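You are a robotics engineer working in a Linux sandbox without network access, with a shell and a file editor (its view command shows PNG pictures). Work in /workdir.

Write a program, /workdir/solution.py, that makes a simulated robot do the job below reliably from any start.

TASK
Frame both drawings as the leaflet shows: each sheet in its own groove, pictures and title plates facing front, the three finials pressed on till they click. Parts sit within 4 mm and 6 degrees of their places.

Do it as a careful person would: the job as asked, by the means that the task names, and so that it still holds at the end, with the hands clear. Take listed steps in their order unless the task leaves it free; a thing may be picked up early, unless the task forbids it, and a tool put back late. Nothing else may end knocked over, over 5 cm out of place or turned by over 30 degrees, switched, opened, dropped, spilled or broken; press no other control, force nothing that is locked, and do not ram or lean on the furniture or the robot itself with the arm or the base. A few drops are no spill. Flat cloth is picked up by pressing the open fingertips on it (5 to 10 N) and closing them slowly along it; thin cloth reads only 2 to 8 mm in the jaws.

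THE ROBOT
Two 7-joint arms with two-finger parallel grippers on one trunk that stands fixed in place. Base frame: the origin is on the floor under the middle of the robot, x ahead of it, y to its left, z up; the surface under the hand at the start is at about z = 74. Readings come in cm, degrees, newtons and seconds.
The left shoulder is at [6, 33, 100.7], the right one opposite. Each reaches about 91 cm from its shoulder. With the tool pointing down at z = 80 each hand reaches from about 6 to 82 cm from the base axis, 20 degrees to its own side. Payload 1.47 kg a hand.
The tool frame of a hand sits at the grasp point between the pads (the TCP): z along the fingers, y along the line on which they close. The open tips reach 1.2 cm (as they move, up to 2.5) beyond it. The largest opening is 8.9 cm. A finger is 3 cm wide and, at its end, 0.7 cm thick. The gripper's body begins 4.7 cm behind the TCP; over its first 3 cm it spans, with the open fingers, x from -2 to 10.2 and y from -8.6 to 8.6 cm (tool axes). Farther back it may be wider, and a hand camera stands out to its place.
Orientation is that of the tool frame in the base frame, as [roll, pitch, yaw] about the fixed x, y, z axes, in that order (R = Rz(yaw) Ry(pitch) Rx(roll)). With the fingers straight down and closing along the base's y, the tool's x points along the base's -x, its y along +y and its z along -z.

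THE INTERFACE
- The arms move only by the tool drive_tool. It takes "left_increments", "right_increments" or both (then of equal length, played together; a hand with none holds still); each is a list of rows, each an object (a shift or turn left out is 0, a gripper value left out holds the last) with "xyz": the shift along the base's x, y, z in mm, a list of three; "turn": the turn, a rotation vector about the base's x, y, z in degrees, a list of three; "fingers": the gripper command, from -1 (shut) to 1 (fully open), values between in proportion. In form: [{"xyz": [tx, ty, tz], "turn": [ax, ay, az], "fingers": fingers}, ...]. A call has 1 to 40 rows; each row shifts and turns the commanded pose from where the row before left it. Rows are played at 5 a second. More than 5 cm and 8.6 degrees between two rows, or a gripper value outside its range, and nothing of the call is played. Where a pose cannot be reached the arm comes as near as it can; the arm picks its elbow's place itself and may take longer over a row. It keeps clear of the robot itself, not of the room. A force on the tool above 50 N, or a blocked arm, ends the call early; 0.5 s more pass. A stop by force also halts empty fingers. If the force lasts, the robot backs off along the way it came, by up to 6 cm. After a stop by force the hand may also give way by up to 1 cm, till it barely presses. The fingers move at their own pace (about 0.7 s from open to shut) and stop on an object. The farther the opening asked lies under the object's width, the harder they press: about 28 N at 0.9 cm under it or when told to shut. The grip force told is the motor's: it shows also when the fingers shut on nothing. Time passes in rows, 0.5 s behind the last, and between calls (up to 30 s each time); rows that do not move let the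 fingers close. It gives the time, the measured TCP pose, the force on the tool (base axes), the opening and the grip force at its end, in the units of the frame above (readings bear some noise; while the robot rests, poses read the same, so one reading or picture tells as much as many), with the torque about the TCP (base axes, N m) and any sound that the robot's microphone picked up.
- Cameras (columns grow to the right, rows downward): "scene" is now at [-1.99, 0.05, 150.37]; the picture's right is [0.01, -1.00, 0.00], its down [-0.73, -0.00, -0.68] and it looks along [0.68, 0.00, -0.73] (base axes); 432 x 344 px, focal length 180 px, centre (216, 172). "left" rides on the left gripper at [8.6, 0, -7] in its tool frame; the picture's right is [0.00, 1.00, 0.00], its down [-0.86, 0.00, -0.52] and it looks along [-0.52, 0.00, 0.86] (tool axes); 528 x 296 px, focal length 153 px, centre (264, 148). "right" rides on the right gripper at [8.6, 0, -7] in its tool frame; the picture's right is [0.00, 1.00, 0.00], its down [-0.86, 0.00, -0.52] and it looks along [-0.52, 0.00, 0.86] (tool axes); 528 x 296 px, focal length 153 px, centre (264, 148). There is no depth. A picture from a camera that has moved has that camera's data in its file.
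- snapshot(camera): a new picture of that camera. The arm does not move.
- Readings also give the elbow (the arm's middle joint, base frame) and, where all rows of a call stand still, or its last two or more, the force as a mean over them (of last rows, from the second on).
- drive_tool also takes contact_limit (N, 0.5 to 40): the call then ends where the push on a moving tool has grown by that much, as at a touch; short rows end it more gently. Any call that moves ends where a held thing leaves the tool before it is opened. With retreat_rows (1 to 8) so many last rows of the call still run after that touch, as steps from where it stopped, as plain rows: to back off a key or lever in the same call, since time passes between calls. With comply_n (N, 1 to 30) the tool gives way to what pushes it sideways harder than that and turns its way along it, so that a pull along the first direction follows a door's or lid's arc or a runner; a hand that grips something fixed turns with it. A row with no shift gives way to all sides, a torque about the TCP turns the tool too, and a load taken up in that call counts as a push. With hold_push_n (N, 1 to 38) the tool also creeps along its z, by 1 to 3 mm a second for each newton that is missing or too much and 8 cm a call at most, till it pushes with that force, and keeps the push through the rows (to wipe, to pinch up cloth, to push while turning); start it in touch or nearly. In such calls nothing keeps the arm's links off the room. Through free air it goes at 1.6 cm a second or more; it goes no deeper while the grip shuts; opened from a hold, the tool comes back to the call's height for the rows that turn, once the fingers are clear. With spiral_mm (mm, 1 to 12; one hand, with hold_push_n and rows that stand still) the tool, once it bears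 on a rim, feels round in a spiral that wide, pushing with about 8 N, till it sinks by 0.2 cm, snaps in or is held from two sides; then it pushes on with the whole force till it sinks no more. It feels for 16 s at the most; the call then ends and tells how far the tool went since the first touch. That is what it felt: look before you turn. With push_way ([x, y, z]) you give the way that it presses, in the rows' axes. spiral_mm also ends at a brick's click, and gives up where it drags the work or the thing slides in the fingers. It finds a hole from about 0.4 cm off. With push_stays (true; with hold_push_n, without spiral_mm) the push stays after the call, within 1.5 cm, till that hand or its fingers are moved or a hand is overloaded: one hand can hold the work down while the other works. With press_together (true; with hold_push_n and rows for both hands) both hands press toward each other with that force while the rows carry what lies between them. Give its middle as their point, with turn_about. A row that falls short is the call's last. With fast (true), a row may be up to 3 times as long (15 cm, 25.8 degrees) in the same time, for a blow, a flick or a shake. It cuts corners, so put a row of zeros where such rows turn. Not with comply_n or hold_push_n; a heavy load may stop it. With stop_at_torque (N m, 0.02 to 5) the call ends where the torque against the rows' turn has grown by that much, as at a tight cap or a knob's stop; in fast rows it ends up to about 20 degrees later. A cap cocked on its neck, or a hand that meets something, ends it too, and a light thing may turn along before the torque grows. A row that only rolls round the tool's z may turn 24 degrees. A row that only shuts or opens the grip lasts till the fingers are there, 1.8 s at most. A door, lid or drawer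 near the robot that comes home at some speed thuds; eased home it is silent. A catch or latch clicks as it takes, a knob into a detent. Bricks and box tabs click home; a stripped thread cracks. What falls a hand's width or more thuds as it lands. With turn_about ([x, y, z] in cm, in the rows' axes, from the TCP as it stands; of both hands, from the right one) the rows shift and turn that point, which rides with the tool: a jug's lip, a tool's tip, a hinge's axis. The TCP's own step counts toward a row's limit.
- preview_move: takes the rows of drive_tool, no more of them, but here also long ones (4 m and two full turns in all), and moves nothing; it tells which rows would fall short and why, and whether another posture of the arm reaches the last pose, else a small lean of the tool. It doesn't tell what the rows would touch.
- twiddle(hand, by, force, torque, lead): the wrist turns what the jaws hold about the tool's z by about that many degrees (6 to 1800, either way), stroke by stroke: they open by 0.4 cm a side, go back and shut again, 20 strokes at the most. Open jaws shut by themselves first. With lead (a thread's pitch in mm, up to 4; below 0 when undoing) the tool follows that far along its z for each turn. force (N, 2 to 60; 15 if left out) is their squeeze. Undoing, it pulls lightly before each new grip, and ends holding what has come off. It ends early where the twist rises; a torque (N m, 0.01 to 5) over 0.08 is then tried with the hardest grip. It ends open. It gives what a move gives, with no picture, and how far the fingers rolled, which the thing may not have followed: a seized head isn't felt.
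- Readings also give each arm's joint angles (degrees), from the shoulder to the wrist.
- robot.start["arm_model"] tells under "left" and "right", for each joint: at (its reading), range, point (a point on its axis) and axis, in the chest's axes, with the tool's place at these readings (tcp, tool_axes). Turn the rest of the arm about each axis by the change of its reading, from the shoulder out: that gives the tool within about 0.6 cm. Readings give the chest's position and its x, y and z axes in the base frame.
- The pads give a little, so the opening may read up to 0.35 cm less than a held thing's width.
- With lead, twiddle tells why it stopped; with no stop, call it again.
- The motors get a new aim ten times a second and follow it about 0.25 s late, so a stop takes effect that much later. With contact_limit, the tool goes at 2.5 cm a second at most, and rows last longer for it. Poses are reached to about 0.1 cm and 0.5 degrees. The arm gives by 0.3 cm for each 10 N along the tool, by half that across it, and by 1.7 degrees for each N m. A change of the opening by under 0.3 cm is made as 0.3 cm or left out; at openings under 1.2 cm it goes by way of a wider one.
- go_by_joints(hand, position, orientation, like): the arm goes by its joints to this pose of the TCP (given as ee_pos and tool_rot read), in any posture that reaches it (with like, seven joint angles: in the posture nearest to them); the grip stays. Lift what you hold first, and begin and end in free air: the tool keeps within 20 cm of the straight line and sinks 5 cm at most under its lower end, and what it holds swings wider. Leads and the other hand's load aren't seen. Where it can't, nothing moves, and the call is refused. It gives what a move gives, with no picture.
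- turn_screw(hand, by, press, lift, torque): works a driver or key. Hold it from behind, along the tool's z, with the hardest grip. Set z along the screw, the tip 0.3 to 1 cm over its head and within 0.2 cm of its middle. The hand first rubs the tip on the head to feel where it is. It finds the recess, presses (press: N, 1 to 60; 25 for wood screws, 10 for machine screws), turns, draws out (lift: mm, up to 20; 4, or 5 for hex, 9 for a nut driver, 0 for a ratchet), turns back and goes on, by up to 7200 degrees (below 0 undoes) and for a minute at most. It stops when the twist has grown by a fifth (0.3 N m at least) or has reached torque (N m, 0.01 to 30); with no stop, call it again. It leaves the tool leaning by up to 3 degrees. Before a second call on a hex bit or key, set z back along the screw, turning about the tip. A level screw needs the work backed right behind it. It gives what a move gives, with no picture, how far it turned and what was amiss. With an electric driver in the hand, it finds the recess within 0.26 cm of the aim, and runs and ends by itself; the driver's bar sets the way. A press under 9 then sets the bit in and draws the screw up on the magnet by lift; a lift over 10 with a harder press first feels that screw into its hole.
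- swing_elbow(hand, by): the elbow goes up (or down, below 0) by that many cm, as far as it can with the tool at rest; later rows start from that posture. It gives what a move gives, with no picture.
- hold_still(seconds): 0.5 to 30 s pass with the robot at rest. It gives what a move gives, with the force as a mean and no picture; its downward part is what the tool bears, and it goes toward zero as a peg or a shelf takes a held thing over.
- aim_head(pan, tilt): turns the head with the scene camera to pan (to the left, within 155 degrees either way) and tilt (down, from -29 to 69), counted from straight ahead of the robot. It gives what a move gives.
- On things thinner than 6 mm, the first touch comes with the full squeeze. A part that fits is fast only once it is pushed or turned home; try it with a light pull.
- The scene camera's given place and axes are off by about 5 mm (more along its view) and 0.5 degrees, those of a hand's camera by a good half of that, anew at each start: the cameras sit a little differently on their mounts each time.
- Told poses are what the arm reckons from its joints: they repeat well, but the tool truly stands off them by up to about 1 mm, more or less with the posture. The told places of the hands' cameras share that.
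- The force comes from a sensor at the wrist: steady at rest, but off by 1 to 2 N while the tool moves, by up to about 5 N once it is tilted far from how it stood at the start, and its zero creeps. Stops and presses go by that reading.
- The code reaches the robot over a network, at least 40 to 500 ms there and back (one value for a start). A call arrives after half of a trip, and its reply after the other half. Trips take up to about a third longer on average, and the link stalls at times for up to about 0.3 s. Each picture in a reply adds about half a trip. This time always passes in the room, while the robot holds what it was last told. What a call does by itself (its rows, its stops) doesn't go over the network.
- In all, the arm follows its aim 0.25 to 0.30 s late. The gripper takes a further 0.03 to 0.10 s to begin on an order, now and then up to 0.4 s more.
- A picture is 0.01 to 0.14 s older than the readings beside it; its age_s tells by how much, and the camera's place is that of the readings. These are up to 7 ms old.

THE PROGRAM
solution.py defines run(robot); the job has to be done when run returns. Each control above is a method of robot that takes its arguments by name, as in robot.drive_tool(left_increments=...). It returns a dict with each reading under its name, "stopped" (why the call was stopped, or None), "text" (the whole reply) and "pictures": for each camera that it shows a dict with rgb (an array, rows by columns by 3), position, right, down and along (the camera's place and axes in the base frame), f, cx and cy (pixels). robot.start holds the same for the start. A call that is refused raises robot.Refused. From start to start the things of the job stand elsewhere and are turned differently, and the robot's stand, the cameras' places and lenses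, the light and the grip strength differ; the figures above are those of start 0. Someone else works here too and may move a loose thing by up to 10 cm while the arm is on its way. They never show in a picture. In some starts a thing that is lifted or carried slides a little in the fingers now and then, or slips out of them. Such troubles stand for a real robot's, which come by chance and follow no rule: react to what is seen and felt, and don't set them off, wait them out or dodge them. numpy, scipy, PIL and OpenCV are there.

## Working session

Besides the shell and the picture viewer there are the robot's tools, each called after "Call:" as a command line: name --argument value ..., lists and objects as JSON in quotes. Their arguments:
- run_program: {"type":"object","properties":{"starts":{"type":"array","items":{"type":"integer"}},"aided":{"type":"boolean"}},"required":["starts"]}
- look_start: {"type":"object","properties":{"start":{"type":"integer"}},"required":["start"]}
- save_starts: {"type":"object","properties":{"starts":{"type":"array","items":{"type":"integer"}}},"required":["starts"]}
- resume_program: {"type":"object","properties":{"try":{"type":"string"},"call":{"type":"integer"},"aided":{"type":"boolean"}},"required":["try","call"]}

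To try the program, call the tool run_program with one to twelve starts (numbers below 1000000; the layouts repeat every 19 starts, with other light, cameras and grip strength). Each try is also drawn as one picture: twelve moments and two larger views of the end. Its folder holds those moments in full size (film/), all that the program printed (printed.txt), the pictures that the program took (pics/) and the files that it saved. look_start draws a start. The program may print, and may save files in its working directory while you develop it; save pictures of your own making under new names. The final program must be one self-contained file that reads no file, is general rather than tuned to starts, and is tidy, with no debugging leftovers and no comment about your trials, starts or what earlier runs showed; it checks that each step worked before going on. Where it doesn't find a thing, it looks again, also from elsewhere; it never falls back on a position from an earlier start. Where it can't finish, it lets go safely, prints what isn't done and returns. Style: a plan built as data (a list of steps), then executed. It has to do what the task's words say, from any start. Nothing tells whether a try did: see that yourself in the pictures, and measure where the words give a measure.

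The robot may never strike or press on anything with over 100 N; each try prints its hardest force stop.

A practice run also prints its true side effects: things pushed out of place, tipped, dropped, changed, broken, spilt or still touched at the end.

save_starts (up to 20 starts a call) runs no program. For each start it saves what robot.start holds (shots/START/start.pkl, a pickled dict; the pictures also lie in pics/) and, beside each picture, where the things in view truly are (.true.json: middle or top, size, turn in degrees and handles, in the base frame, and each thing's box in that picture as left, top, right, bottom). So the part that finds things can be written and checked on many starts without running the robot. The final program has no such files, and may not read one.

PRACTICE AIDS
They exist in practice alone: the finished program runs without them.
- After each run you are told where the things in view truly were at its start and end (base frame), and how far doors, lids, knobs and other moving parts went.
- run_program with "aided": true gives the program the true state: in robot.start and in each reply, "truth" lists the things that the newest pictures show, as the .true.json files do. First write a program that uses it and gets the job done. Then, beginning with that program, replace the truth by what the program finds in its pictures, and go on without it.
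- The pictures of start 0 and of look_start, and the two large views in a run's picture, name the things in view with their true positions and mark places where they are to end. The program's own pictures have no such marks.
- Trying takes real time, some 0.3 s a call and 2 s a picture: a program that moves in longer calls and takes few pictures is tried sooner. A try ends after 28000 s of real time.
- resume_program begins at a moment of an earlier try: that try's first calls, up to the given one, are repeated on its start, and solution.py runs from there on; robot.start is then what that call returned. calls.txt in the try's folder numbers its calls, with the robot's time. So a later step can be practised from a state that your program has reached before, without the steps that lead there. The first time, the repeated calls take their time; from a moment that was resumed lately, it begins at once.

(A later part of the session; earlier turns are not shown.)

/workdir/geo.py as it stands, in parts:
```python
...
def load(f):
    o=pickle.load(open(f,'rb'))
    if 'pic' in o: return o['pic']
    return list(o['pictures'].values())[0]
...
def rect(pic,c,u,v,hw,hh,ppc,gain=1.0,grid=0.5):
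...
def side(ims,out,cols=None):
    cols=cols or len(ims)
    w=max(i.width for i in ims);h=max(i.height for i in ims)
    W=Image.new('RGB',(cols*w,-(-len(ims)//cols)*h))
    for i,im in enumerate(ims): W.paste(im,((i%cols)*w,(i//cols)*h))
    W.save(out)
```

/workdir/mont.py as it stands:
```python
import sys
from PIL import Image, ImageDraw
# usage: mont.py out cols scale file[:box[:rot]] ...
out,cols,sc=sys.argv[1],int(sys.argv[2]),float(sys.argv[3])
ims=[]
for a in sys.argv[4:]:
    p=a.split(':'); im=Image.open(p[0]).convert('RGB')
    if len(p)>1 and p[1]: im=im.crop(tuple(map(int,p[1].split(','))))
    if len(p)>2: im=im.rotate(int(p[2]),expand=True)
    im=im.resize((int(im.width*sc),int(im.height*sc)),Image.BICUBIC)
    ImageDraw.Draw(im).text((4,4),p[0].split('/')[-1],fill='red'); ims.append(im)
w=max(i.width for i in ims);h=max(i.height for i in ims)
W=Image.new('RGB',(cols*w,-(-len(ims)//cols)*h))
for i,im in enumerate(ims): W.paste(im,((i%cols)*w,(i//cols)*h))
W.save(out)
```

Call:
run_program --starts '[2,1,5,7,12,13,14,15]' --aided true

```text
start 2: the program ran to its end; ended at 179 s after 113 calls; force stops 0; side effects: fr post1 is still touched; fr drawing0 is still touched; fr drawing1 is still touched; picture: runs/009_start2/film.png
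truly, at the start (base frame, cm): frame plinth middle [57.7, -1.2, 75.2], turned -174.0 degrees; end post middle [64.0, 29.0, 82.9], turned -90.0 degrees; middle post middle [64.0, 23.2, 82.9], turned -90.0 degrees; end post middle [64.0, -23.0, 82.9], turned 90.0 degrees; glazing pane middle [60.5, 39.0, 81.1], turned -90.0 degrees; window mount middle [55.8, 39.0, 81.2], turned -90.0 degrees; pot study middle [51.5, 39.0, 81.1], turned -90.0 degrees; backing board middle [65.0, 39.0, 81.1], turned -90.0 degrees; gold title plate middle [51.5, 29.0, 76.4], turned -90.0 degrees; glazing pane middle [60.5, -33.0, 81.1], turned -90.0 degrees; window mount middle [55.8, -33.0, 81.2], turned -90.0 degrees; leaf study middle [51.5, -33.0, 81.1], turned -90.0 degrees; backing board middle [65.0, -33.0, 81.1], turned -90.0 degrees; silver title plate middle [51.5, -23.0, 76.4], turned -90.0 degrees; top rail middle [62.0, -17.1, 77.2], turned 0.0 degrees; finial middle [57.0, 29.0, 77.3], turned -90.0 degrees
truly, at the end (base frame, cm): frame plinth middle [57.7, -1.2, 75.2], turned -174.0 degrees; end post middle [22.3, 24.9, 75.1], turned -92.0 degrees; middle post middle [11.8, 15.0, 75.5], turned -90.0 degrees; end post middle [21.9, -24.6, 75.1], turned 87.0 degrees; glazing pane middle [16.5, -0.8, 75.1], turned -7.0 degrees; window mount middle [18.7, -2.6, 74.7], turned -3.0 degrees; pot study middle [15.9, 3.1, 74.1], turned -4.0 degrees; backing board middle [28.3, -2.0, 75.1], turned 175.0 degrees; gold title plate middle [51.4, 29.0, 76.4], turned -90.0 degrees; glazing pane middle [29.3, -0.3, 74.7], turned 4.0 degrees; window mount middle [29.0, -3.7, 74.5], turned 7.0 degrees; leaf study middle [16.1, -6.0, 74.4], turned -175.0 degrees; backing board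 middle [26.1, 4.4, 75.4], turned 10.0 degrees; silver title plate middle [51.5, -23.0, 76.4], turned -90.0 degrees; top rail middle [62.0, -17.1, 77.2], turned 0.0 degrees; finial middle [56.9, 29.0, 77.3], turned -90.0 degrees
end post l t   14 g28 op3.0 | lift [-0.1  0.1 -0.1] tilt 0 Fz -0.5 | carry [ 0.   0.2 -0.2] tilt 0 Fz -0.8
middle p l t   30 g28 op3.0 | lift [0. 0. 0.] tilt 0 Fz -0.1 | carry [ 0.   0.  -0.1] tilt 0 Fz -0.6
end post r t   46 g28 op3.0 | lift [0.1 0.1 0. ] tilt 0 Fz -0.4 | carry [0.  0.1 0. ] tilt 0 Fz -0.5
pot stud l t   63 g25 op0.29 | lift [ 0.   0.  -0.1] tilt 0 Fz -0.6 | carry [-0.1 -0.1  0. ] tilt 0 Fz -0.3
leaf stu r t   76 g25 op0.29 | lift [ 0.  -0.1 -0.1] tilt 0 Fz -0.9 | carry [-0.1  0.  -0.1] tilt 0 Fz 0.0
window m l t   91 g24 op0.29 | lift [0. 0. 0.] tilt 0 Fz -0.4 | carry [0.1 0.  0.1] tilt 1 Fz -0.5
window m r t  106 g25 op0.29 | lift [ 0.  -0.2 -0.1] tilt 0 Fz -0.8 | carry [-0.1 -0.1  0.1] tilt 0 Fz -0.5
glazing  l t  123 g25 op0.29 | lift [-0.2  0.1 -0.1] tilt 0 Fz -1.1 | carry [0.1 0.  0. ] tilt 0 Fz -0.9
glazing  r t  137 g26 op0.29 | lift [ 0.   0.  -0.1] tilt 1 Fz -0.8 | carry [ 0.   0.1 -0.1] tilt 0 Fz -0.4
backing  l t  153 g24 op0.29 | lift [-0.1  0.  -0.2] tilt 1 Fz -1.6 | carry [-0.1  0.   0. ] tilt 0 Fz -0.6
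backing  r t  169 g25 op0.29 | lift [ 0.   0.  -0.2] tilt 0 Fz -0.9 | carry [-0.1 -0.1 -0.1] tilt 1 Fz -0.3

start 1: the program ran to its end; ended at 173 s after 113 calls; force stops 0; side effects: fr post1 is still touched; fr back0 is still touched; fr glass1 is still touched; fr drawing1 is still touched; picture: runs/009_start1/film.png
truly, at the start (base frame, cm): frame plinth middle [64.6, -6.8, 75.2], turned -65.0 degrees; end post middle [64.0, 19.0, 82.9], turned -90.0 degrees; middle post middle [64.0, 13.2, 82.9], turned -90.0 degrees; end post middle [64.0, -33.0, 82.9], turned 90.0 degrees; glazing pane middle [60.5, 29.0, 81.1], turned -90.0 degrees; window mount middle [55.8, 29.0, 81.2], turned -90.0 degrees; pot study middle [51.5, 29.0, 81.1], turned -90.0 degrees; backing board middle [65.0, 29.0, 81.1], turned -90.0 degrees; gold title plate middle [51.5, 19.0, 76.4], turned -90.0 degrees; glazing pane middle [60.5, -43.0, 81.1], turned -90.0 degrees; window mount middle [55.8, -43.0, 81.2], turned -90.0 degrees; leaf study middle [51.5, -43.0, 81.1], turned -90.0 degrees; backing board middle [65.0, -43.0, 81.1], turned -90.0 degrees; silver title plate middle [51.5, -33.0, 76.4], turned -90.0 degrees; top rail middle [62.0, -27.1, 77.2], turned 0.0 degrees; finial middle [57.0, 19.0, 77.3], turned -90.0 degrees
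truly, at the end (base frame, cm): frame plinth middle [64.6, -6.8, 75.2], turned -65.0 degrees; end post middle [23.4, 25.9, 75.5], turned 158.0 degrees; middle post middle [11.9, 14.8, 75.5], turned -92.0 degrees; end post middle [33.9, -19.2, 75.1], turned 93.0 degrees; glazing pane middle [32.8, 14.2, 74.8], turned 136.0 degrees; window mount middle [25.7, 18.3, 75.8], turned -134.0 degrees; pot study middle [22.0, 3.1, 79.4], turned -180.0 degrees; backing board middle [20.7, 27.4, 76.7], turned -180.0 degrees; gold title plate middle [51.5, 19.0, 76.4], turned -90.0 degrees; glazing pane middle [19.3, -27.6, 74.1], turned 7.0 degrees; window mount middle [18.2, -14.2, 74.4], turned -89.0 degrees; leaf study middle [14.4, -15.1, 74.1], turned -89.0 degrees; backing board middle [29.0, -13.2, 75.6], turned -98.0 degrees; silver title plate middle [51.5, -33.0, 76.4], turned -90.0 degrees; top rail middle [62.0, -27.1, 77.2], turned 0.0 degrees; finial middle [57.0, 19.0, 77.3], turned -90.0 degrees
end post l t   16 g28 op3.0 | lift [ 0.1 -0.1 -0.2] tilt 1 Fz -1.1 | carry [ 0.1 -0.1  0. ] tilt 1 Fz -0.6
middle p l t   30 g28 op3.0 | lift [ 0.  -0.1  0. ] tilt 0 Fz -0.4 | carry [ 0.  -0.1  0. ] tilt 1 Fz -0.8
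end post r t   44 g28 op3.0 | lift [0. 0. 0.] tilt 1 Fz -0.5 | carry [ 0.   0.1 -0.1] tilt 1 Fz -0.9
pot stud l t   58 g25 op0.29 | lift [ 0.   0.  -0.1] tilt 1 Fz -0.4 | carry [0.1 0.  0. ] tilt 0 Fz -0.1
leaf stu r t   72 g25 op0.29 | lift [ 0.  -0.1 -0.1] tilt 0 Fz -0.8 | carry [ 0.  -0.1  0. ] tilt 0 Fz -0.2
window m l t   87 g25 op0.29 | lift [ 0.1 -0.1  0. ] tilt 0 Fz 0.1 | carry [ 0.1 -0.1  0. ] tilt 1 Fz -0.2
window m r t  102 g24 op0.29 | lift [ 0.  -0.1 -0.1] tilt 0 Fz -0.3 | carry [ 0.  -0.1  0.1] tilt 0 Fz 0.1
glazing  l t  117 g25 op0.29 | lift [0. 0. 0.] tilt 0 Fz -0.9 | carry [ 0.1 -0.1  0. ] tilt 0 Fz -0.6
glazing  r t  131 g25 op0.29 | lift [ 0.   0.1 -0.2] tilt 0 Fz -1.1 | carry [-0.1  0.1 -0.1] tilt 0 Fz -0.3
backing  l t  146 g25 op0.29 | lift [ 0.   0.  -0.1] tilt 1 Fz -0.6 | carry [0. 0. 0.] tilt 0 Fz -0.5
backing  r t  161 g25 op0.29 | lift [ 0.   0.1 -0.1] tilt 0 Fz -0.7 | carry [-0.1  0.1 -0.1] tilt 0 Fz -0.2

start 5: the program ran to its end; ended at 205 s after 110 calls; force stops 0; side effects: fr mount0 on the floor; fr post0 is still touched; fr post2 is still touched; fr glass1 is still touched; picture: runs/009_start5/film.png
truly, at the start (base frame, cm): frame plinth middle [57.9, 0.1, 75.2], turned 167.0 degrees; end post middle [64.0, 24.0, 82.9], turned -90.0 degrees; middle post middle [64.0, 18.2, 82.9], turned -90.0 degrees; end post middle [62.8, -28.6, 82.9], turned 94.0 degrees; glazing pane middle [60.5, 34.0, 81.1], turned -90.0 degrees; window mount middle [55.8, 34.0, 81.2], turned -90.0 degrees; pot study middle [51.5, 34.0, 81.1], turned -90.0 degrees; backing board middle [65.0, 34.0, 81.1], turned -90.0 degrees; gold title plate middle [51.5, 24.0, 76.4], turned -90.0 degrees; glazing pane middle [60.1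, -38.8, 81.1], turned -86.0 degrees; window mount middle [55.5, -39.2, 81.2], turned -86.0 degrees; leaf study middle [51.2, -39.5, 81.1], turned -86.0 degrees; backing board middle [64.6, -38.5, 81.1], turned -86.0 degrees; silver title plate middle [50.4, -29.6, 76.4], turned -86.0 degrees; top rail middle [60.4, -22.9, 77.2], turned 4.0 degrees; finial middle [57.0, 24.0, 77.3], turned -90.0 degrees
truly, at the end (base frame, cm): frame plinth middle [57.9, 0.1, 75.2], turned 167.0 degrees; end post middle [10.6, 15.0, 75.5], turned -90.0 degrees; middle post middle [25.6, 18.8, 75.5], turned -2.0 degrees; end post middle [12.0, -15.7, 75.5], turned 92.0 degrees; glazing pane middle [32.3, 2.8, 74.1], turned -156.0 degrees; pot study middle [26.8, 28.5, 76.2], turned -14.0 degrees; backing board middle [28.6, 14.1, 76.5], turned -101.0 degrees; gold title plate middle [51.4, 24.0, 76.4], turned -90.0 degrees; glazing pane middle [19.2, -9.9, 75.8], turned -96.0 degrees; window mount middle [15.7, -14.5, 76.4], turned -82.0 degrees; leaf study middle [29.5, -14.5, 74.1], turned -86.0 degrees; backing board middle [23.0, -9.5, 76.0], turned -84.0 degrees; silver title plate middle [50.4, -29.5, 76.4], turned -86.0 degrees; top rail middle [60.4, -22.9, 77.2], turned 4.0 degrees; finial middle [56.9, 24.0, 77.3], turned -90.0 degrees; finial middle [56.9, 18.2, 77.3], turned -90.0 degrees
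end post r t   14 g28 op3.0 | lift [ 0.   0.  -0.1] tilt 1 Fz -1.0 | carry [ 0.   0.  -0.1] tilt 1 Fz -0.4
end post l t   30 g28 op3.0 | lift [ 0.   0.  -0.1] tilt 1 Fz -1.5 | carry [0. 0. 0.] tilt 1 Fz -0.4
middle p l t   49 g28 op3.0 | lift [0.  0.1 0. ] tilt 0 Fz -0.1 | carry [ 0.   0.2 -0.1] tilt 1 Fz -1.0
leaf stu r t   65 g25 op0.33 | lift [ 0.   0.  -0.1] tilt 0 Fz -0.3 | carry [0. 0. 0.] tilt 0 Fz -0.3
pot stud l t   82 g25 op0.3 | lift [0.  0.1 0. ] tilt 1 Fz -0.6 | carry [ 0.   0.  -0.1] tilt 0 Fz 0.0
window m r t   99 g25 op0.3 | lift [ 0.  -0.1  0. ] tilt 0 Fz -0.4 | carry [ 0.  -0.1  0. ] tilt 0 Fz -0.1
window m l t  118 g25 op0.3 | lift STOP stopped in row 4 (left hand): the held thing  t119.8
glazing  r t  132 g25 op0.3 | lift [ 0.   0.  -0.2] tilt 0 Fz -0.8 | carry [0. 0. 0.] tilt 0 Fz -0.2
glazing  l t  155 g28 op0.93 | lift [ 0.   0.  -0.1] tilt 1 Fz -0.9 | carry [ 0.1 -0.1 -0.1] tilt 1 Fz -0.8
backing  r t  174 g25 op0.3 | lift [0. 0. 0.] tilt 0 Fz -0.6 | carry [ 0.   0.1 -0.1] tilt 0 Fz -0.2
backing  l t  192 g25 op0.3 | lift [ 0.   0.  -0.1] tilt 0 Fz -1.3 | carry [-0.1  0.   0. ] tilt 0 Fz -0.5

start 7: the program ran to its end; ended at 208 s after 110 calls; force stops 0; side effects: fr post2 is still touched; fr mount0 is still touched; picture: runs/009_start7/film.png
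truly, at the start (base frame, cm): frame plinth middle [57.2, -3.0, 75.2], turned -26.0 degrees; end post middle [64.0, 24.0, 82.9], turned -90.0 degrees; middle post middle [64.0, 18.2, 82.9], turned -90.0 degrees; end post middle [63.3, -31.7, 82.9], turned 87.0 degrees; glazing pane middle [60.5, 34.0, 81.1], turned -90.0 degrees; window mount middle [55.8, 34.0, 81.2], turned -90.0 degrees; pot study middle [51.5, 34.0, 81.1], turned -90.0 degrees; backing board middle [65.0, 34.0, 81.1], turned -90.0 degrees; gold title plate middle [51.5, 24.0, 76.4], turned -90.0 degrees; glazing pane middle [59.3, -41.5, 81.1], turned -93.0 degrees; window mount middle [54.6, -41.2, 81.2], turned -93.0 degrees; leaf study middle [50.3, -41.0, 81.1], turned -93.0 degrees; backing board middle [63.8, -41.7, 81.1], turned -93.0 degrees; silver title plate middle [50.8, -31.0, 76.4], turned -93.0 degrees; top rail middle [61.6, -25.7, 77.2], turned -3.0 degrees; finial middle [57.0, 24.0, 77.3], turned -90.0 degrees
truly, at the end (base frame, cm): frame plinth middle [57.2, -3.0, 75.2], turned -26.0 degrees; end post middle [21.9, 24.3, 75.1], turned -14.0 degrees; middle post middle [22.5, 1.9, 75.1], turned 4.0 degrees; end post middle [12.0, -14.3, 75.5], turned 87.0 degrees; glazing pane middle [21.3, 0.8, 81.0], turned 1.0 degrees; window mount middle [14.1, 14.7, 74.1], turned -86.0 degrees; pot study middle [30.3, 15.7, 75.3], turned -90.0 degrees; backing board middle [45.8, -11.0, 75.4], turned -174.0 degrees; gold title plate middle [51.5, 24.0, 76.4], turned -90.0 degrees; glazing pane middle [29.7, 1.7, 74.1], turned 0.0 degrees; window mount middle [29.5, -15.3, 74.1], turned -93.0 degrees; leaf study middle [50.3, -41.1, 81.1], turned -93.0 degrees; backing board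 middle [29.3, -15.5, 74.4], turned -93.0 degrees; silver title plate middle [50.8, -31.0, 76.4], turned -93.0 degrees; top rail middle [61.6, -25.7, 77.2], turned -3.0 degrees; finial middle [57.0, 24.0, 77.3], turned -90.0 degrees
end post r t   18 g27 op3.0 | lift [0. 0. 0.] tilt 1 Fz -0.4 | carry [-0.1  0.   0. ] tilt 1 Fz 0.3
end post l t   36 g28 op3.0 | lift [0. 0. 0.] tilt 1 Fz -0.3 | carry [0.  0.  0.3] tilt 1 Fz -0.5
middle p l t   55 g28 op3.0 | lift [0.  0.1 0. ] tilt 1 Fz -0.2 | carry [ 0.   0.1 -0.1] tilt 1 Fz -0.6
leaf stu r t   73 g24 op0.28 | lift STOP stopped in row 4 (right hand): the held thing t74.3
pot stud l t   86 g25 op0.28 | lift [ 0.   0.1 -0.1] tilt 0 Fz 0.0 | carry [ 0.   0.1 -0.1] tilt 0 Fz 0.0
window m r t  103 g24 op0.28 | lift [0. 0. 0.] tilt 0 Fz -1.0 | carry [-0.1  0.   0.1] tilt 0 Fz 0.0
window m l t  121 g24 op0.28 | lift [0. 0. 0.] tilt 0 Fz 0.3 | carry [-0.1  0.   0. ] tilt 0 Fz 0.2
glazing  r t  142 g25 op0.28 | lift [ 0.   0.  -0.1] tilt 0 Fz -1.5 | carry [ 0.   0.  -0.1] tilt 0 Fz -0.7
glazing  l t  160 g25 op0.28 | lift [ 0.1  0.1 -0.1] tilt 0 Fz -0.8 | carry [-0.1  0.1 -0.1] tilt 0 Fz 0.2
backing  r t  178 g25 op0.28 | lift [ 0.   0.1 -0.1] tilt 0 Fz -0.5 | carry [ 0.   0.2 -0.1] tilt 0 Fz -0.8
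backing  l t  196 g24 op0.28 | lift [ 0.   0.  -0.1] tilt 0 Fz -0.4 | carry [-5.  -0.1 13.1] tilt 36 Fz -0.3

start 12: the program ran to its end; ended at 189 s after 110 calls; force stops 0; side effects: fr post1 is still touched; fr mount0 is still touched; fr back1 is still touched; picture: runs/009_start12/film.png
truly, at the start (base frame, cm): frame plinth middle [59.9, 6.3, 75.2], turned 3.0 degrees; end post middle [64.0, 24.0, 82.9], turned -90.0 degrees; middle post middle [64.0, 18.2, 82.9], turned -90.0 degrees; end post middle [64.1, -30.1, 82.9], turned 91.0 degrees; glazing pane middle [60.5, 34.0, 81.1], turned -90.0 degrees; window mount middle [55.8, 34.0, 81.2], turned -90.0 degrees; pot study middle [51.5, 34.0, 81.1], turned -90.0 degrees; backing board middle [65.0, 34.0, 81.1], turned -90.0 degrees; gold title plate middle [51.5, 24.0, 76.4], turned -90.0 degrees; glazing pane middle [60.8, -40.2, 81.1], turned -89.0 degrees; window mount middle [56.1, -40.3, 81.2], turned -89.0 degrees; leaf study middle [51.8, -40.3, 81.1], turned -89.0 degrees; backing board middle [65.3, -40.1, 81.1], turned -89.0 degrees; silver title plate middle [51.6, -30.3, 76.4], turned -89.0 degrees; top rail middle [62.0, -24.2, 77.2], turned 1.0 degrees; finial middle [57.0, 24.0, 77.3], turned -90.0 degrees
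truly, at the end (base frame, cm): frame plinth middle [59.9, 6.3, 75.2], turned 3.0 degrees; end post middle [23.2, 16.8, 75.1], turned 68.0 degrees; middle post middle [15.8, 3.0, 75.1], turned -22.0 degrees; end post middle [21.0, -4.1, 75.1], turned -126.0 degrees; glazing pane middle [30.5, 17.9, 75.6], turned -89.0 degrees; window mount middle [13.5, 11.5, 75.4], turned -63.0 degrees; pot study middle [51.2, 34.0, 81.1], turned -90.0 degrees; backing board middle [14.9, 16.6, 75.8], turned -72.0 degrees; gold title plate middle [51.4, 24.0, 76.4], turned -90.0 degrees; glazing pane middle [27.8, -29.4, 74.7], turned -174.0 degrees; window mount middle [28.3, -27.3, 74.5], turned -178.0 degrees; leaf study middle [28.5, -27.6, 74.1], turned -177.0 degrees; backing board middle [18.2, -31.8, 77.0], turned 9.0 degrees; silver title plate middle [51.6, -30.3, 76.4], turned -89.0 degrees; top rail middle [62.0, -24.2, 77.2], turned 1.0 degrees; finial middle [56.9, 24.0, 77.3], turned -90.0 degrees
end post l t   16 g28 op3.0 | lift [0.  0.  0.1] tilt 0 Fz -0.3 | carry [0.1 0.  0.2] tilt 0 Fz -0.7
middle p l t   34 g28 op3.0 | lift [ 0.   0.  -0.1] tilt 1 Fz -0.5 | carry [0.  0.1 0. ] tilt 1 Fz -0.7
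end post r t   52 g28 op3.0 | lift [-0.1 -0.2 -0.3] tilt 0 Fz -1.4 | carry [-0.1 -0.2 -0.1] tilt 1 Fz -0.7
pot stud l t   67 g25 op0.26 | lift STOP stopped in row 4 (left hand): the held thing  t68.1
leaf stu r t   81 g24 op0.26 | lift [ 0.1 -0.1 -0.1] tilt 0 Fz -0.6 | carry [ 0.  -0.1 -0.2] tilt 0 Fz -0.5
window m l t   98 g24 op0.26 | lift [0.1 0.1 0. ] tilt 0 Fz -0.2 | carry [-0.1  0.1  0. ] tilt 0 Fz -0.3
window m r t  113 g24 op0.26 | lift [ 0.1 -0.1  0.1] tilt 0 Fz -0.1 | carry [-0.2 -0.1  0. ] tilt 0 Fz -0.1
glazing  l t  130 g25 op0.26 | lift [0. 0. 0.] tilt 1 Fz -0.4 | carry [-0.1 -0.1 -0.1] tilt 0 Fz -0.5
glazing  r t  148 g26 op0.26 | lift [-0.1 -0.2 -0.1] tilt 0 Fz -0.8 | carry [-0.2 -0.1  0.6] tilt 0 Fz -0.5
backing  l t  163 g24 op0.26 | lift [0.1 0.  0.6] tilt 0 Fz -0.7 | carry [-0.1  0.   0.6] tilt 0 Fz -0.1
backing  r t  178 g25 op0.26 | lift [-0.1 -0.1 -0.1] tilt 1 Fz -0.8 | carry [-0.1 -0.1 -0.1] tilt 0 Fz -0.2

start 13: the program ran to its end; ended at 191 s after 113 calls; force stops 0; side effects: fr post0 is still touched; fr post2 is still touched; fr glass0 is still touched; fr drawing0 is still touched; fr post2 was dropped, not set down; fr glass1 was dropped, not set down; picture: runs/009_start13/film.png
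truly, at the start (base frame, cm): frame plinth middle [57.0, 4.3, 75.2], turned -8.0 degrees; end post middle [64.0, 24.0, 82.9], turned -90.0 degrees; middle post middle [64.0, 18.2, 82.9], turned -90.0 degrees; end post middle [64.0, -28.0, 82.9], turned 90.0 degrees; glazing pane middle [60.5, 34.0, 81.1], turned -90.0 degrees; window mount middle [55.8, 34.0, 81.2], turned -90.0 degrees; pot study middle [51.5, 34.0, 81.1], turned -90.0 degrees; backing board middle [65.0, 34.0, 81.1], turned -90.0 degrees; gold title plate middle [51.5, 24.0, 76.4], turned -90.0 degrees; glazing pane middle [60.5, -38.0, 81.1], turned -90.0 degrees; window mount middle [55.8, -38.0, 81.2], turned -90.0 degrees; leaf study middle [51.5, -38.0, 81.1], turned -90.0 degrees; backing board middle [65.0, -38.0, 81.1], turned -90.0 degrees; silver title plate middle [51.5, -28.0, 76.4], turned -90.0 degrees; top rail middle [62.0, -22.1, 77.2], turned 0.0 degrees; finial middle [56.7, 22.6, 76.7], turned 49.0 degrees
truly, at the end (base frame, cm): frame plinth middle [57.0, 4.3, 75.2], turned -8.0 degrees; end post middle [11.7, 13.1, 75.1], turned -99.0 degrees; middle post middle [24.7, 7.5, 75.1], turned 109.0 degrees; end post middle [12.3, -14.7, 76.0], turned 90.0 degrees; glazing pane middle [18.7, 24.4, 75.2], turned -81.0 degrees; window mount middle [21.2, 18.5, 76.1], turned -79.0 degrees; pot study middle [17.3, 19.3, 75.4], turned -81.0 degrees; backing board middle [20.3, 19.8, 76.4], turned -105.0 degrees; gold title plate middle [51.5, 24.0, 76.4], turned -90.0 degrees; glazing pane middle [32.6, -16.4, 75.1], turned -79.0 degrees; window mount middle [28.4, -14.3, 75.3], turned -93.0 degrees; leaf study middle [25.1, -15.0, 75.5], turned -93.0 degrees; backing board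 middle [19.3, -16.0, 77.1], turned -79.0 degrees; silver title plate middle [51.5, -28.0, 76.4], turned -90.0 degrees; top rail middle [62.0, -22.1, 77.2], turned 0.0 degrees; finial middle [56.6, 22.6, 76.7], turned 49.0 degrees
end post l t   17 g27 op3.0 | lift [ 0.1 -0.1  0. ] tilt 1 Fz -0.1 | carry [ 0.1 -0.1  0. ] tilt 0 Fz -0.1
middle p l t   34 g28 op3.0 | lift [0. 0. 0.] tilt 0 Fz -0.1 | carry [ 0.  -0.1  0. ] tilt 1 Fz -0.2
end post r t   52 g28 op3.0 | lift [0. 0. 0.] tilt 0 Fz -0.1 | carry [-0.1  0.1 -0.1] tilt 0 Fz -1.1
pot stud l t   68 g25 op0.28 | lift [ 0.   0.  -0.1] tilt 0 Fz -0.7 | carry [0.1 0.  0. ] tilt 0 Fz -0.2
leaf stu r t   84 g25 op0.28 | lift [ 0.   0.  -0.2] tilt 0 Fz -0.9 | carry [0. 0. 0.] tilt 0 Fz -0.6
window m l t   99 g24 op0.28 | lift [0.1 0.  0. ] tilt 0 Fz -0.6 | carry [ 0.1 -0.1  0. ] tilt 0 Fz 0.0
window m r t  114 g24 op0.28 | lift [ 0.  -0.1 -0.1] tilt 0 Fz -1.0 | carry [-0.1 -0.1  0. ] tilt 0 Fz -0.7
glazing  l t  130 g25 op0.28 | lift [ 0.1 -0.1  0. ] tilt 1 Fz -0.7 | carry [ 0.1 -0.1 -0.1] tilt 1 Fz -0.5
glazing  r t  147 g25 op0.28 | lift [-0.1  0.  -0.2] tilt 1 Fz -1.1 | carry [-0.1  0.   0. ] tilt 0 Fz -0.3
backing  l t  163 g25 op0.28 | lift [ 0.   0.  -0.1] tilt 0 Fz -0.4 | carry [ 0.  -0.1  0. ] tilt 0 Fz -0.7
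backing  r t  180 g25 op0.28 | lift [ 0.   0.  -0.1] tilt 0 Fz -1.2 | carry [ 0.   0.  -0.1] tilt 0 Fz -0.3

start 14: the program ran to its end; ended at 195 s after 113 calls; force stops 0; side effects: fr post0 is still touched; fr post2 is still touched; fr drawing0 is still touched; picture: runs/009_start14/film.png
truly, at the start (base frame, cm): frame plinth middle [59.7, -3.0, 75.2], turned 8.0 degrees; end post middle [63.3, 24.7, 82.9], turned -93.0 degrees; middle post middle [63.0, 18.9, 82.9], turned -93.0 degrees; end post middle [62.7, -28.5, 82.9], turned 94.0 degrees; glazing pane middle [60.4, 34.9, 81.1], turned -93.0 degrees; window mount middle [55.7, 35.2, 81.2], turned -93.0 degrees; pot study middle [51.4, 35.4, 81.1], turned -93.0 degrees; backing board middle [64.9, 34.6, 81.1], turned -93.0 degrees; gold title plate middle [50.8, 25.5, 76.4], turned -93.0 degrees; glazing pane middle [60.0, -38.8, 81.1], turned -86.0 degrees; window mount middle [55.3, -39.1, 81.2], turned -86.0 degrees; leaf study middle [51.0, -39.4, 81.1], turned -86.0 degrees; backing board middle [64.4, -38.4, 81.1], turned -86.0 degrees; silver title plate middle [50.3, -29.4, 76.4], turned -86.0 degrees; top rail middle [60.3, -22.8, 77.2], turned 4.0 degrees; finial middle [58.0, 23.9, 76.7], turned -136.0 degrees
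truly, at the end (base frame, cm): frame plinth middle [59.7, -3.0, 75.2], turned 8.0 degrees; end post middle [12.0, 15.3, 75.5], turned -92.0 degrees; middle post middle [22.5, 26.0, 75.1], turned -116.0 degrees; end post middle [12.4, -16.0, 76.0], turned 95.0 degrees; glazing pane middle [28.2, 0.0, 74.4], turned 179.0 degrees; window mount middle [27.8, 2.5, 74.1], turned -180.0 degrees; pot study middle [15.5, 2.4, 74.1], turned -1.0 degrees; backing board middle [22.0, 2.0, 79.4], turned -1.0 degrees; gold title plate middle [50.7, 25.4, 76.4], turned -93.0 degrees; glazing pane middle [33.4, -16.9, 74.9], turned -73.0 degrees; window mount middle [28.9, -15.1, 75.1], turned -88.0 degrees; leaf study middle [26.6, -15.5, 75.1], turned -88.0 degrees; backing board middle [22.7, -18.1, 76.5], turned -83.0 degrees; silver title plate middle [50.2, -29.4, 76.4], turned -86.0 degrees; top rail middle [60.3, -22.8, 77.2], turned 4.0 degrees; finial middle [58.0, 24.0, 76.7], turned -140.0 degrees
end post r t   18 g29 op3.0 | lift [ 0.  -0.1 -0.1] tilt 1 Fz -1.4 | carry [ 0.  -0.2 -0.1] tilt 0 Fz -0.8
middle p l t   34 g28 op3.0 | lift [ 0.  -0.1  0. ] tilt 1 Fz -0.1 | carry [ 0.  -0.1 -0.1] tilt 0 Fz -0.7
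end post l t   49 g28 op3.0 | lift [ 0.1  0.  -0.1] tilt 1 Fz -1.0 | carry [ 0.1  0.  -0.1] tilt 1 Fz -0.4
leaf stu r t   66 g25 op0.28 | lift [ 0.   0.  -0.1] tilt 0 Fz 0.3 | carry [ 0.   0.  -0.1] tilt 0 Fz -0.7
pot stud l t   82 g25 op0.32 | lift [ 0.1  0.  -0.1] tilt 1 Fz -0.5 | carry [ 0.   0.  -0.1] tilt 1 Fz 0.0
window m r t   98 g24 op0.28 | lift [ 0.1 -0.1  0. ] tilt 1 Fz -0.3 | carry [-0.1 -0.1  0.1] tilt 0 Fz 0.2
window m l t  115 g24 op0.28 | lift [0.  0.1 0. ] tilt 0 Fz -0.4 | carry [0.  0.1 0. ] tilt 0 Fz -0.3
glazing  r t  131 g25 op0.28 | lift [-0.1  0.  -0.1] tilt 0 Fz -0.9 | carry [-0.1  0.  -0.1] tilt 0 Fz -0.4
glazing  l t  148 g25 op0.28 | lift [0.1 0.  0. ] tilt 0 Fz -0.5 | carry [ 0.1  0.  -0.1] tilt 0 Fz -0.6
backing  r t  165 g25 op0.28 | lift [ 0.  -0.1  0. ] tilt 1 Fz -0.4 | carry [ 0.1 -0.1 -0.1] tilt 0 Fz -0.5
backing  l t  183 g25 op0.28 | lift [ 0.1  0.  -0.1] tilt 0 Fz -0.2 | carry [0.1 0.  0.1] tilt 0 Fz -0.4

start 15: the program ran to its end; ended at 206 s after 113 calls; force stops 0; side effects: fr post0 is still touched; fr post2 is still touched; picture: runs/009_start15/film.png
truly, at the start (base frame, cm): frame plinth middle [57.7, -5.6, 75.2], turned -17.0 degrees; end post middle [63.9, 27.1, 82.9], turned -88.0 degrees; middle post middle [64.2, 21.3, 82.9], turned -88.0 degrees; end post middle [63.2, -29.5, 82.9], turned 93.0 degrees; glazing pane middle [60.1, 37.0, 81.1], turned -88.0 degrees; window mount middle [55.4, 36.8, 81.2], turned -88.0 degrees; pot study middle [51.1, 36.6, 81.1], turned -88.0 degrees; backing board middle [64.6, 37.1, 81.1], turned -88.0 degrees; gold title plate middle [51.5, 26.6, 76.4], turned -88.0 degrees; glazing pane middle [60.2, -39.7, 81.1], turned -87.0 degrees; window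 mount middle [55.5, -39.9, 81.2], turned -87.0 degrees; leaf study middle [51.2, -40.1, 81.1], turned -87.0 degrees; backing board middle [64.7, -39.4, 81.1], turned -87.0 degrees; silver title plate middle [50.7, -30.1, 76.4], turned -87.0 degrees; top rail middle [60.9, -23.7, 77.2], turned 3.0 degrees; finial middle [58.5, 28.5, 76.7], turned 38.0 degrees
truly, at the end (base frame, cm): frame plinth middle [57.7, -5.6, 75.2], turned -17.0 degrees; end post middle [11.4, 13.5, 75.1], turned 86.0 degrees; middle post middle [20.6, 16.7, 75.5], turned 40.0 degrees; end post middle [11.9, -15.4, 75.5], turned 93.0 degrees; glazing pane middle [13.7, 13.9, 76.9], turned -87.0 degrees; window mount middle [30.5, 14.6, 76.4], turned -89.0 degrees; pot study middle [18.8, 17.9, 77.2], turned -93.0 degrees; backing board middle [13.6, 14.9, 77.3], turned -91.0 degrees; gold title plate middle [51.4, 26.6, 76.4], turned -88.0 degrees; glazing pane middle [27.3, -9.0, 74.1], turned -159.0 degrees; window mount middle [15.1, -15.4, 75.8], turned -86.0 degrees; leaf study middle [22.5, -28.0, 79.4], turned 3.0 degrees; backing board middle [30.6, -15.8, 74.4], turned -101.0 degrees; silver title plate middle [50.7, -30.1, 76.4], turned -87.0 degrees; top rail middle [60.9, -23.7, 77.2], turned 3.0 degrees; finial middle [58.6, 22.2, 76.7], turned 153.0 degrees
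end post r t   16 g28 op3.0 | lift [0. 0. 0.] tilt 0 Fz 0.1 | carry [ 0.   0.  -0.1] tilt 0 Fz -0.6
end post l t   36 g28 op3.0 | lift [0.1 0.1 0.1] tilt 0 Fz -0.6 | carry [-0.1  0.   0. ] tilt 0 Fz -0.5
middle p l t   54 g28 op3.0 | lift [-0.1  0.  -0.1] tilt 0 Fz -1.1 | carry [ 0.   0.  -0.1] tilt 0 Fz -0.8
pot stud l t   69 g25 op0.27 | lift [ 0.   0.  -0.1] tilt 0 Fz -0.6 | carry [-0.1 -0.1 -0.1] tilt 0 Fz -0.5
leaf stu r t   86 g25 op0.27 | lift [ 0.  -0.1 -0.1] tilt 0 Fz -0.5 | carry [-0.1  0.  -0.1] tilt 0 Fz -0.9
window m l t  102 g25 op0.27 | lift [-0.1  0.1  0. ] tilt 0 Fz -0.2 | carry [-0.1  0.   0.1] tilt 0 Fz -0.4
window m r t  120 g24 op0.27 | lift [0.  0.  0.1] tilt 0 Fz -0.3 | carry [ 0.  -0.1  0. ] tilt 0 Fz -0.2
glazing  l t  140 g25 op0.27 | lift [ 0.  -0.1 -0.1] tilt 0 Fz -1.0 | carry [ 0.   0.  -0.1] tilt 0 Fz -0.4
glazing  r t  157 g25 op0.27 | lift [0.  0.1 0. ] tilt 1 Fz -0.7 | carry [-0.1  0.2 -0.1] tilt 0 Fz -0.9
backing  l t  176 g25 op0.27 | lift [ 0.  -0.1  0. ] tilt 0 Fz -0.8 | carry [ 0.  -0.1 -0.1] tilt 0 Fz -0.5
backing  r t  194 g24 op0.27 | lift [ 0.1  0.  -0.1] tilt 0 Fz -0.8 | carry [ 0.  -0.1 -0.1] tilt 0 Fz -0.6
```

```bash
cd /workdir; ls runs/009_start5 | tr '\n' ' '; python3 mont.py tmp/a.png 3 1.25 runs/008_start2/P0.png runs/008_start2/Q0.png runs/009_start7/C10lift.png runs/009_start7/C10carry.png runs/009_start5/C8lift.png runs/009_start12/C9lift.png; ls runs/008_start2/film; python3 -c "
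from PIL import Image
print(Image.open('runs/008_start2/film.png').size)"
```

```text
C0carry.pkl C0carry.png C0lift.pkl C0lift.png C10carry.pkl C10carry.png C10lift.pkl C10lift.png C1carry.pkl C1carry.png C1lift.pkl C1lift.png C2carry.pkl C2carry.png C2lift.pkl C2lift.png C3carry.pkl C3carry.png C3lift.pkl C3lift.png C4carry.pkl C4carry.png C4lift.pkl C4lift.png C5carry.pkl C5carry.png C5lift.pkl C5lift.png C7carry.pkl C7carry.png C7lift.pkl C7lift.png C8carry.pkl C8carry.png C8lift.pkl C8lift.png C9carry.pkl C9carry.png C9lift.pkl C9lift.png calls.txt film film.png pics printed.txt solution.py 00_0s.png
01_20s.png
02_37s.png
03_56s.png
04_68s.png
05_85s.png
06_91s.png
07_107s.png
08_124s.png
09_135s.png
10_147s.png
11_149s.png
(1280, 1000)
```

View /workdir/tmp/a.png

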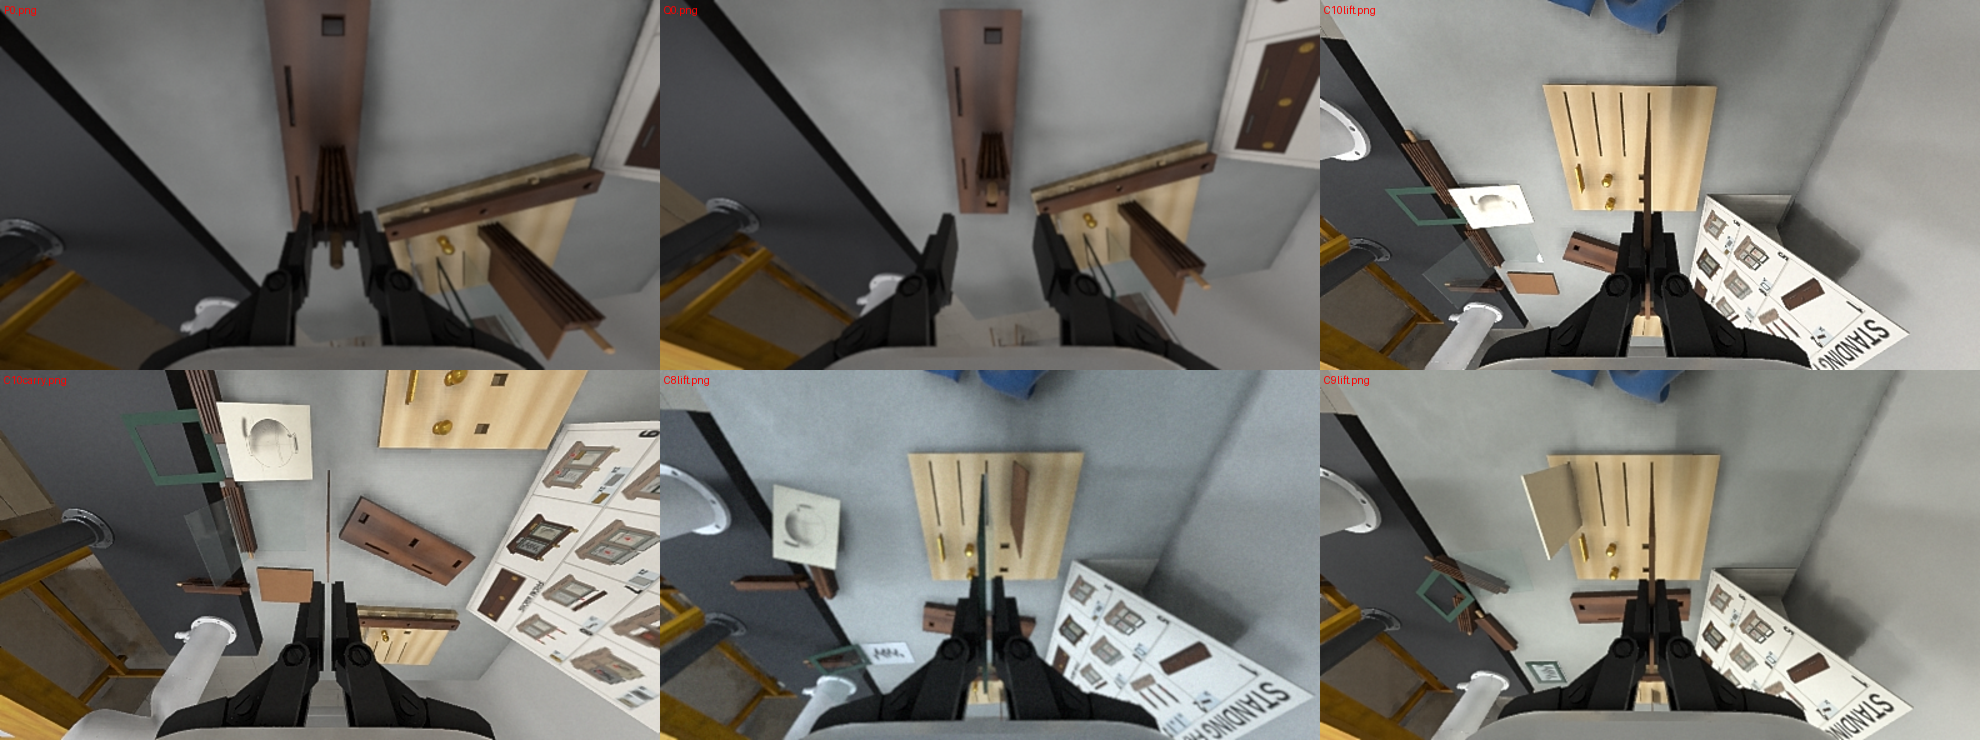

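View /workdir/runs/008_start2/film.png

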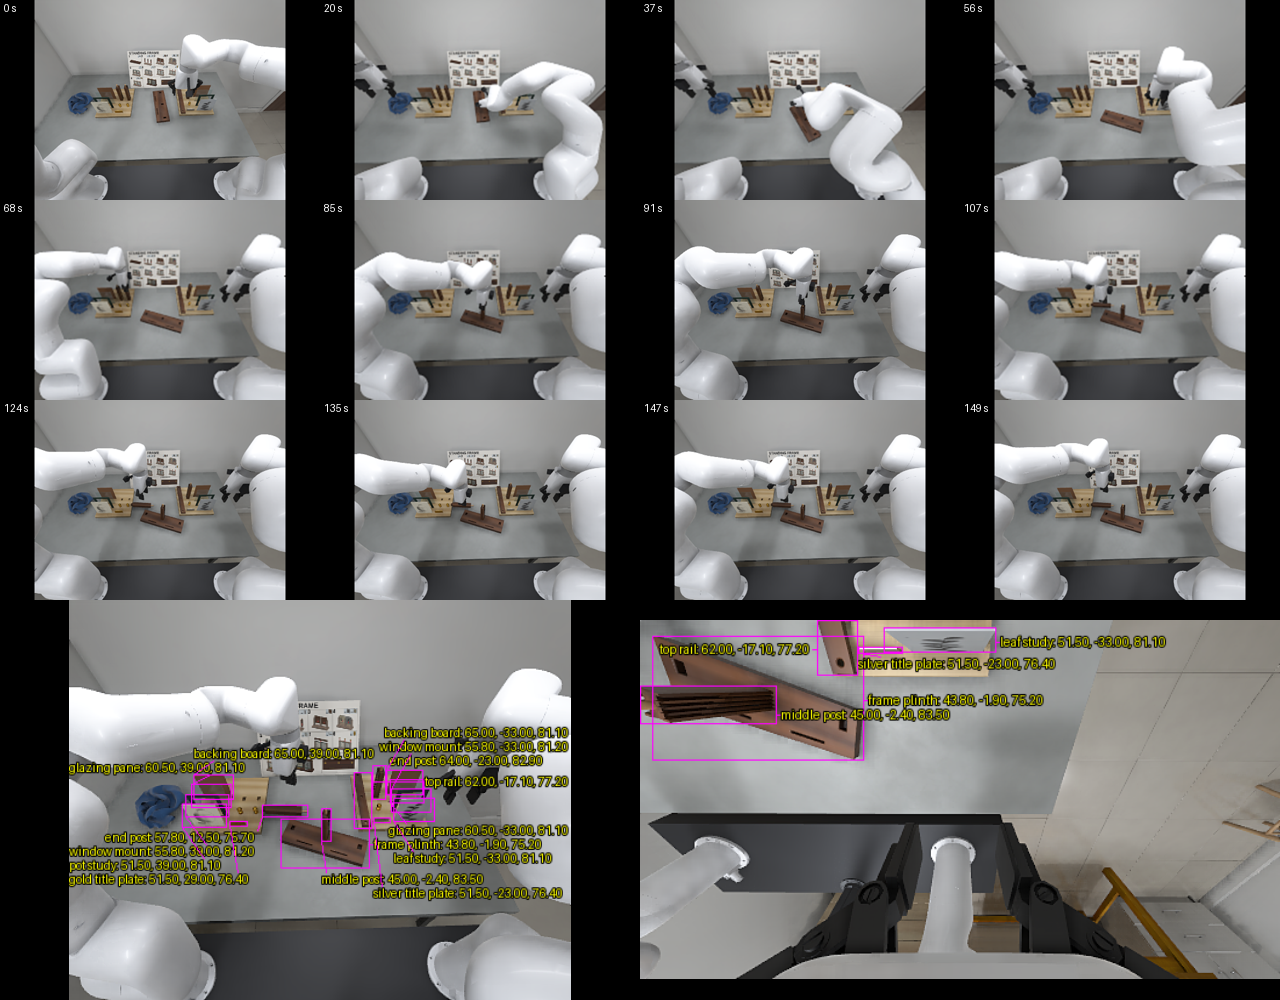

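```bash
cd /workdir; python3 - <<'E'
from geo import *
from scipy.spatial.transform import Rotation as Rot
import glob
d='runs/005_start2/'
ims=[rect(load(d+'B6.pkl'),[45,10,112],[1,0,0],[0,0,-1],14,11,32,1.5,1),rect(load(d+'B7.pkl'),[45,10,112],[1,0,0],[0,0,-1],14,11,32,1.5,1)]
side(ims,'tmp/a.png',2)
np.set_printoptions(precision=4,suppress=True)
for h in('left','right'):
    A=[]
    for f in glob.glob('runs/009_start1/C*.pkl'):
        o=pickle.load(open(f,'rb')); l=o['last']; p=o['pic']
        if np.linalg.norm(p['position']-l[h+'_ee_pos'])>12: continue
        R=Rot.from_euler('xyz',l[h+'_tool_rot'],degrees=True).as_matrix()
        A.append(np.r_[R.T@(p['position']-l[h+'_ee_pos']),R.T@p['right'],R.T@p['along']])
    print(h,len(A),np.median(A,0),np.std(A,0))
E
```

```text
left 12 [ 8.5792 -0.022  -6.8875 -0.0006  1.      0.0011 -0.5186 -0.0012  0.855 ] [0.0231 0.0184 0.0641 0.0007 0.     0.0011 0.0005 0.0011 0.0003]
right 10 [ 8.6901  0.0352 -7.0826 -0.0004  1.     -0.0007 -0.5161  0.0005  0.8566] [0.0244 0.0193 0.0497 0.0008 0.     0.0008 0.0007 0.001  0.0004]
```

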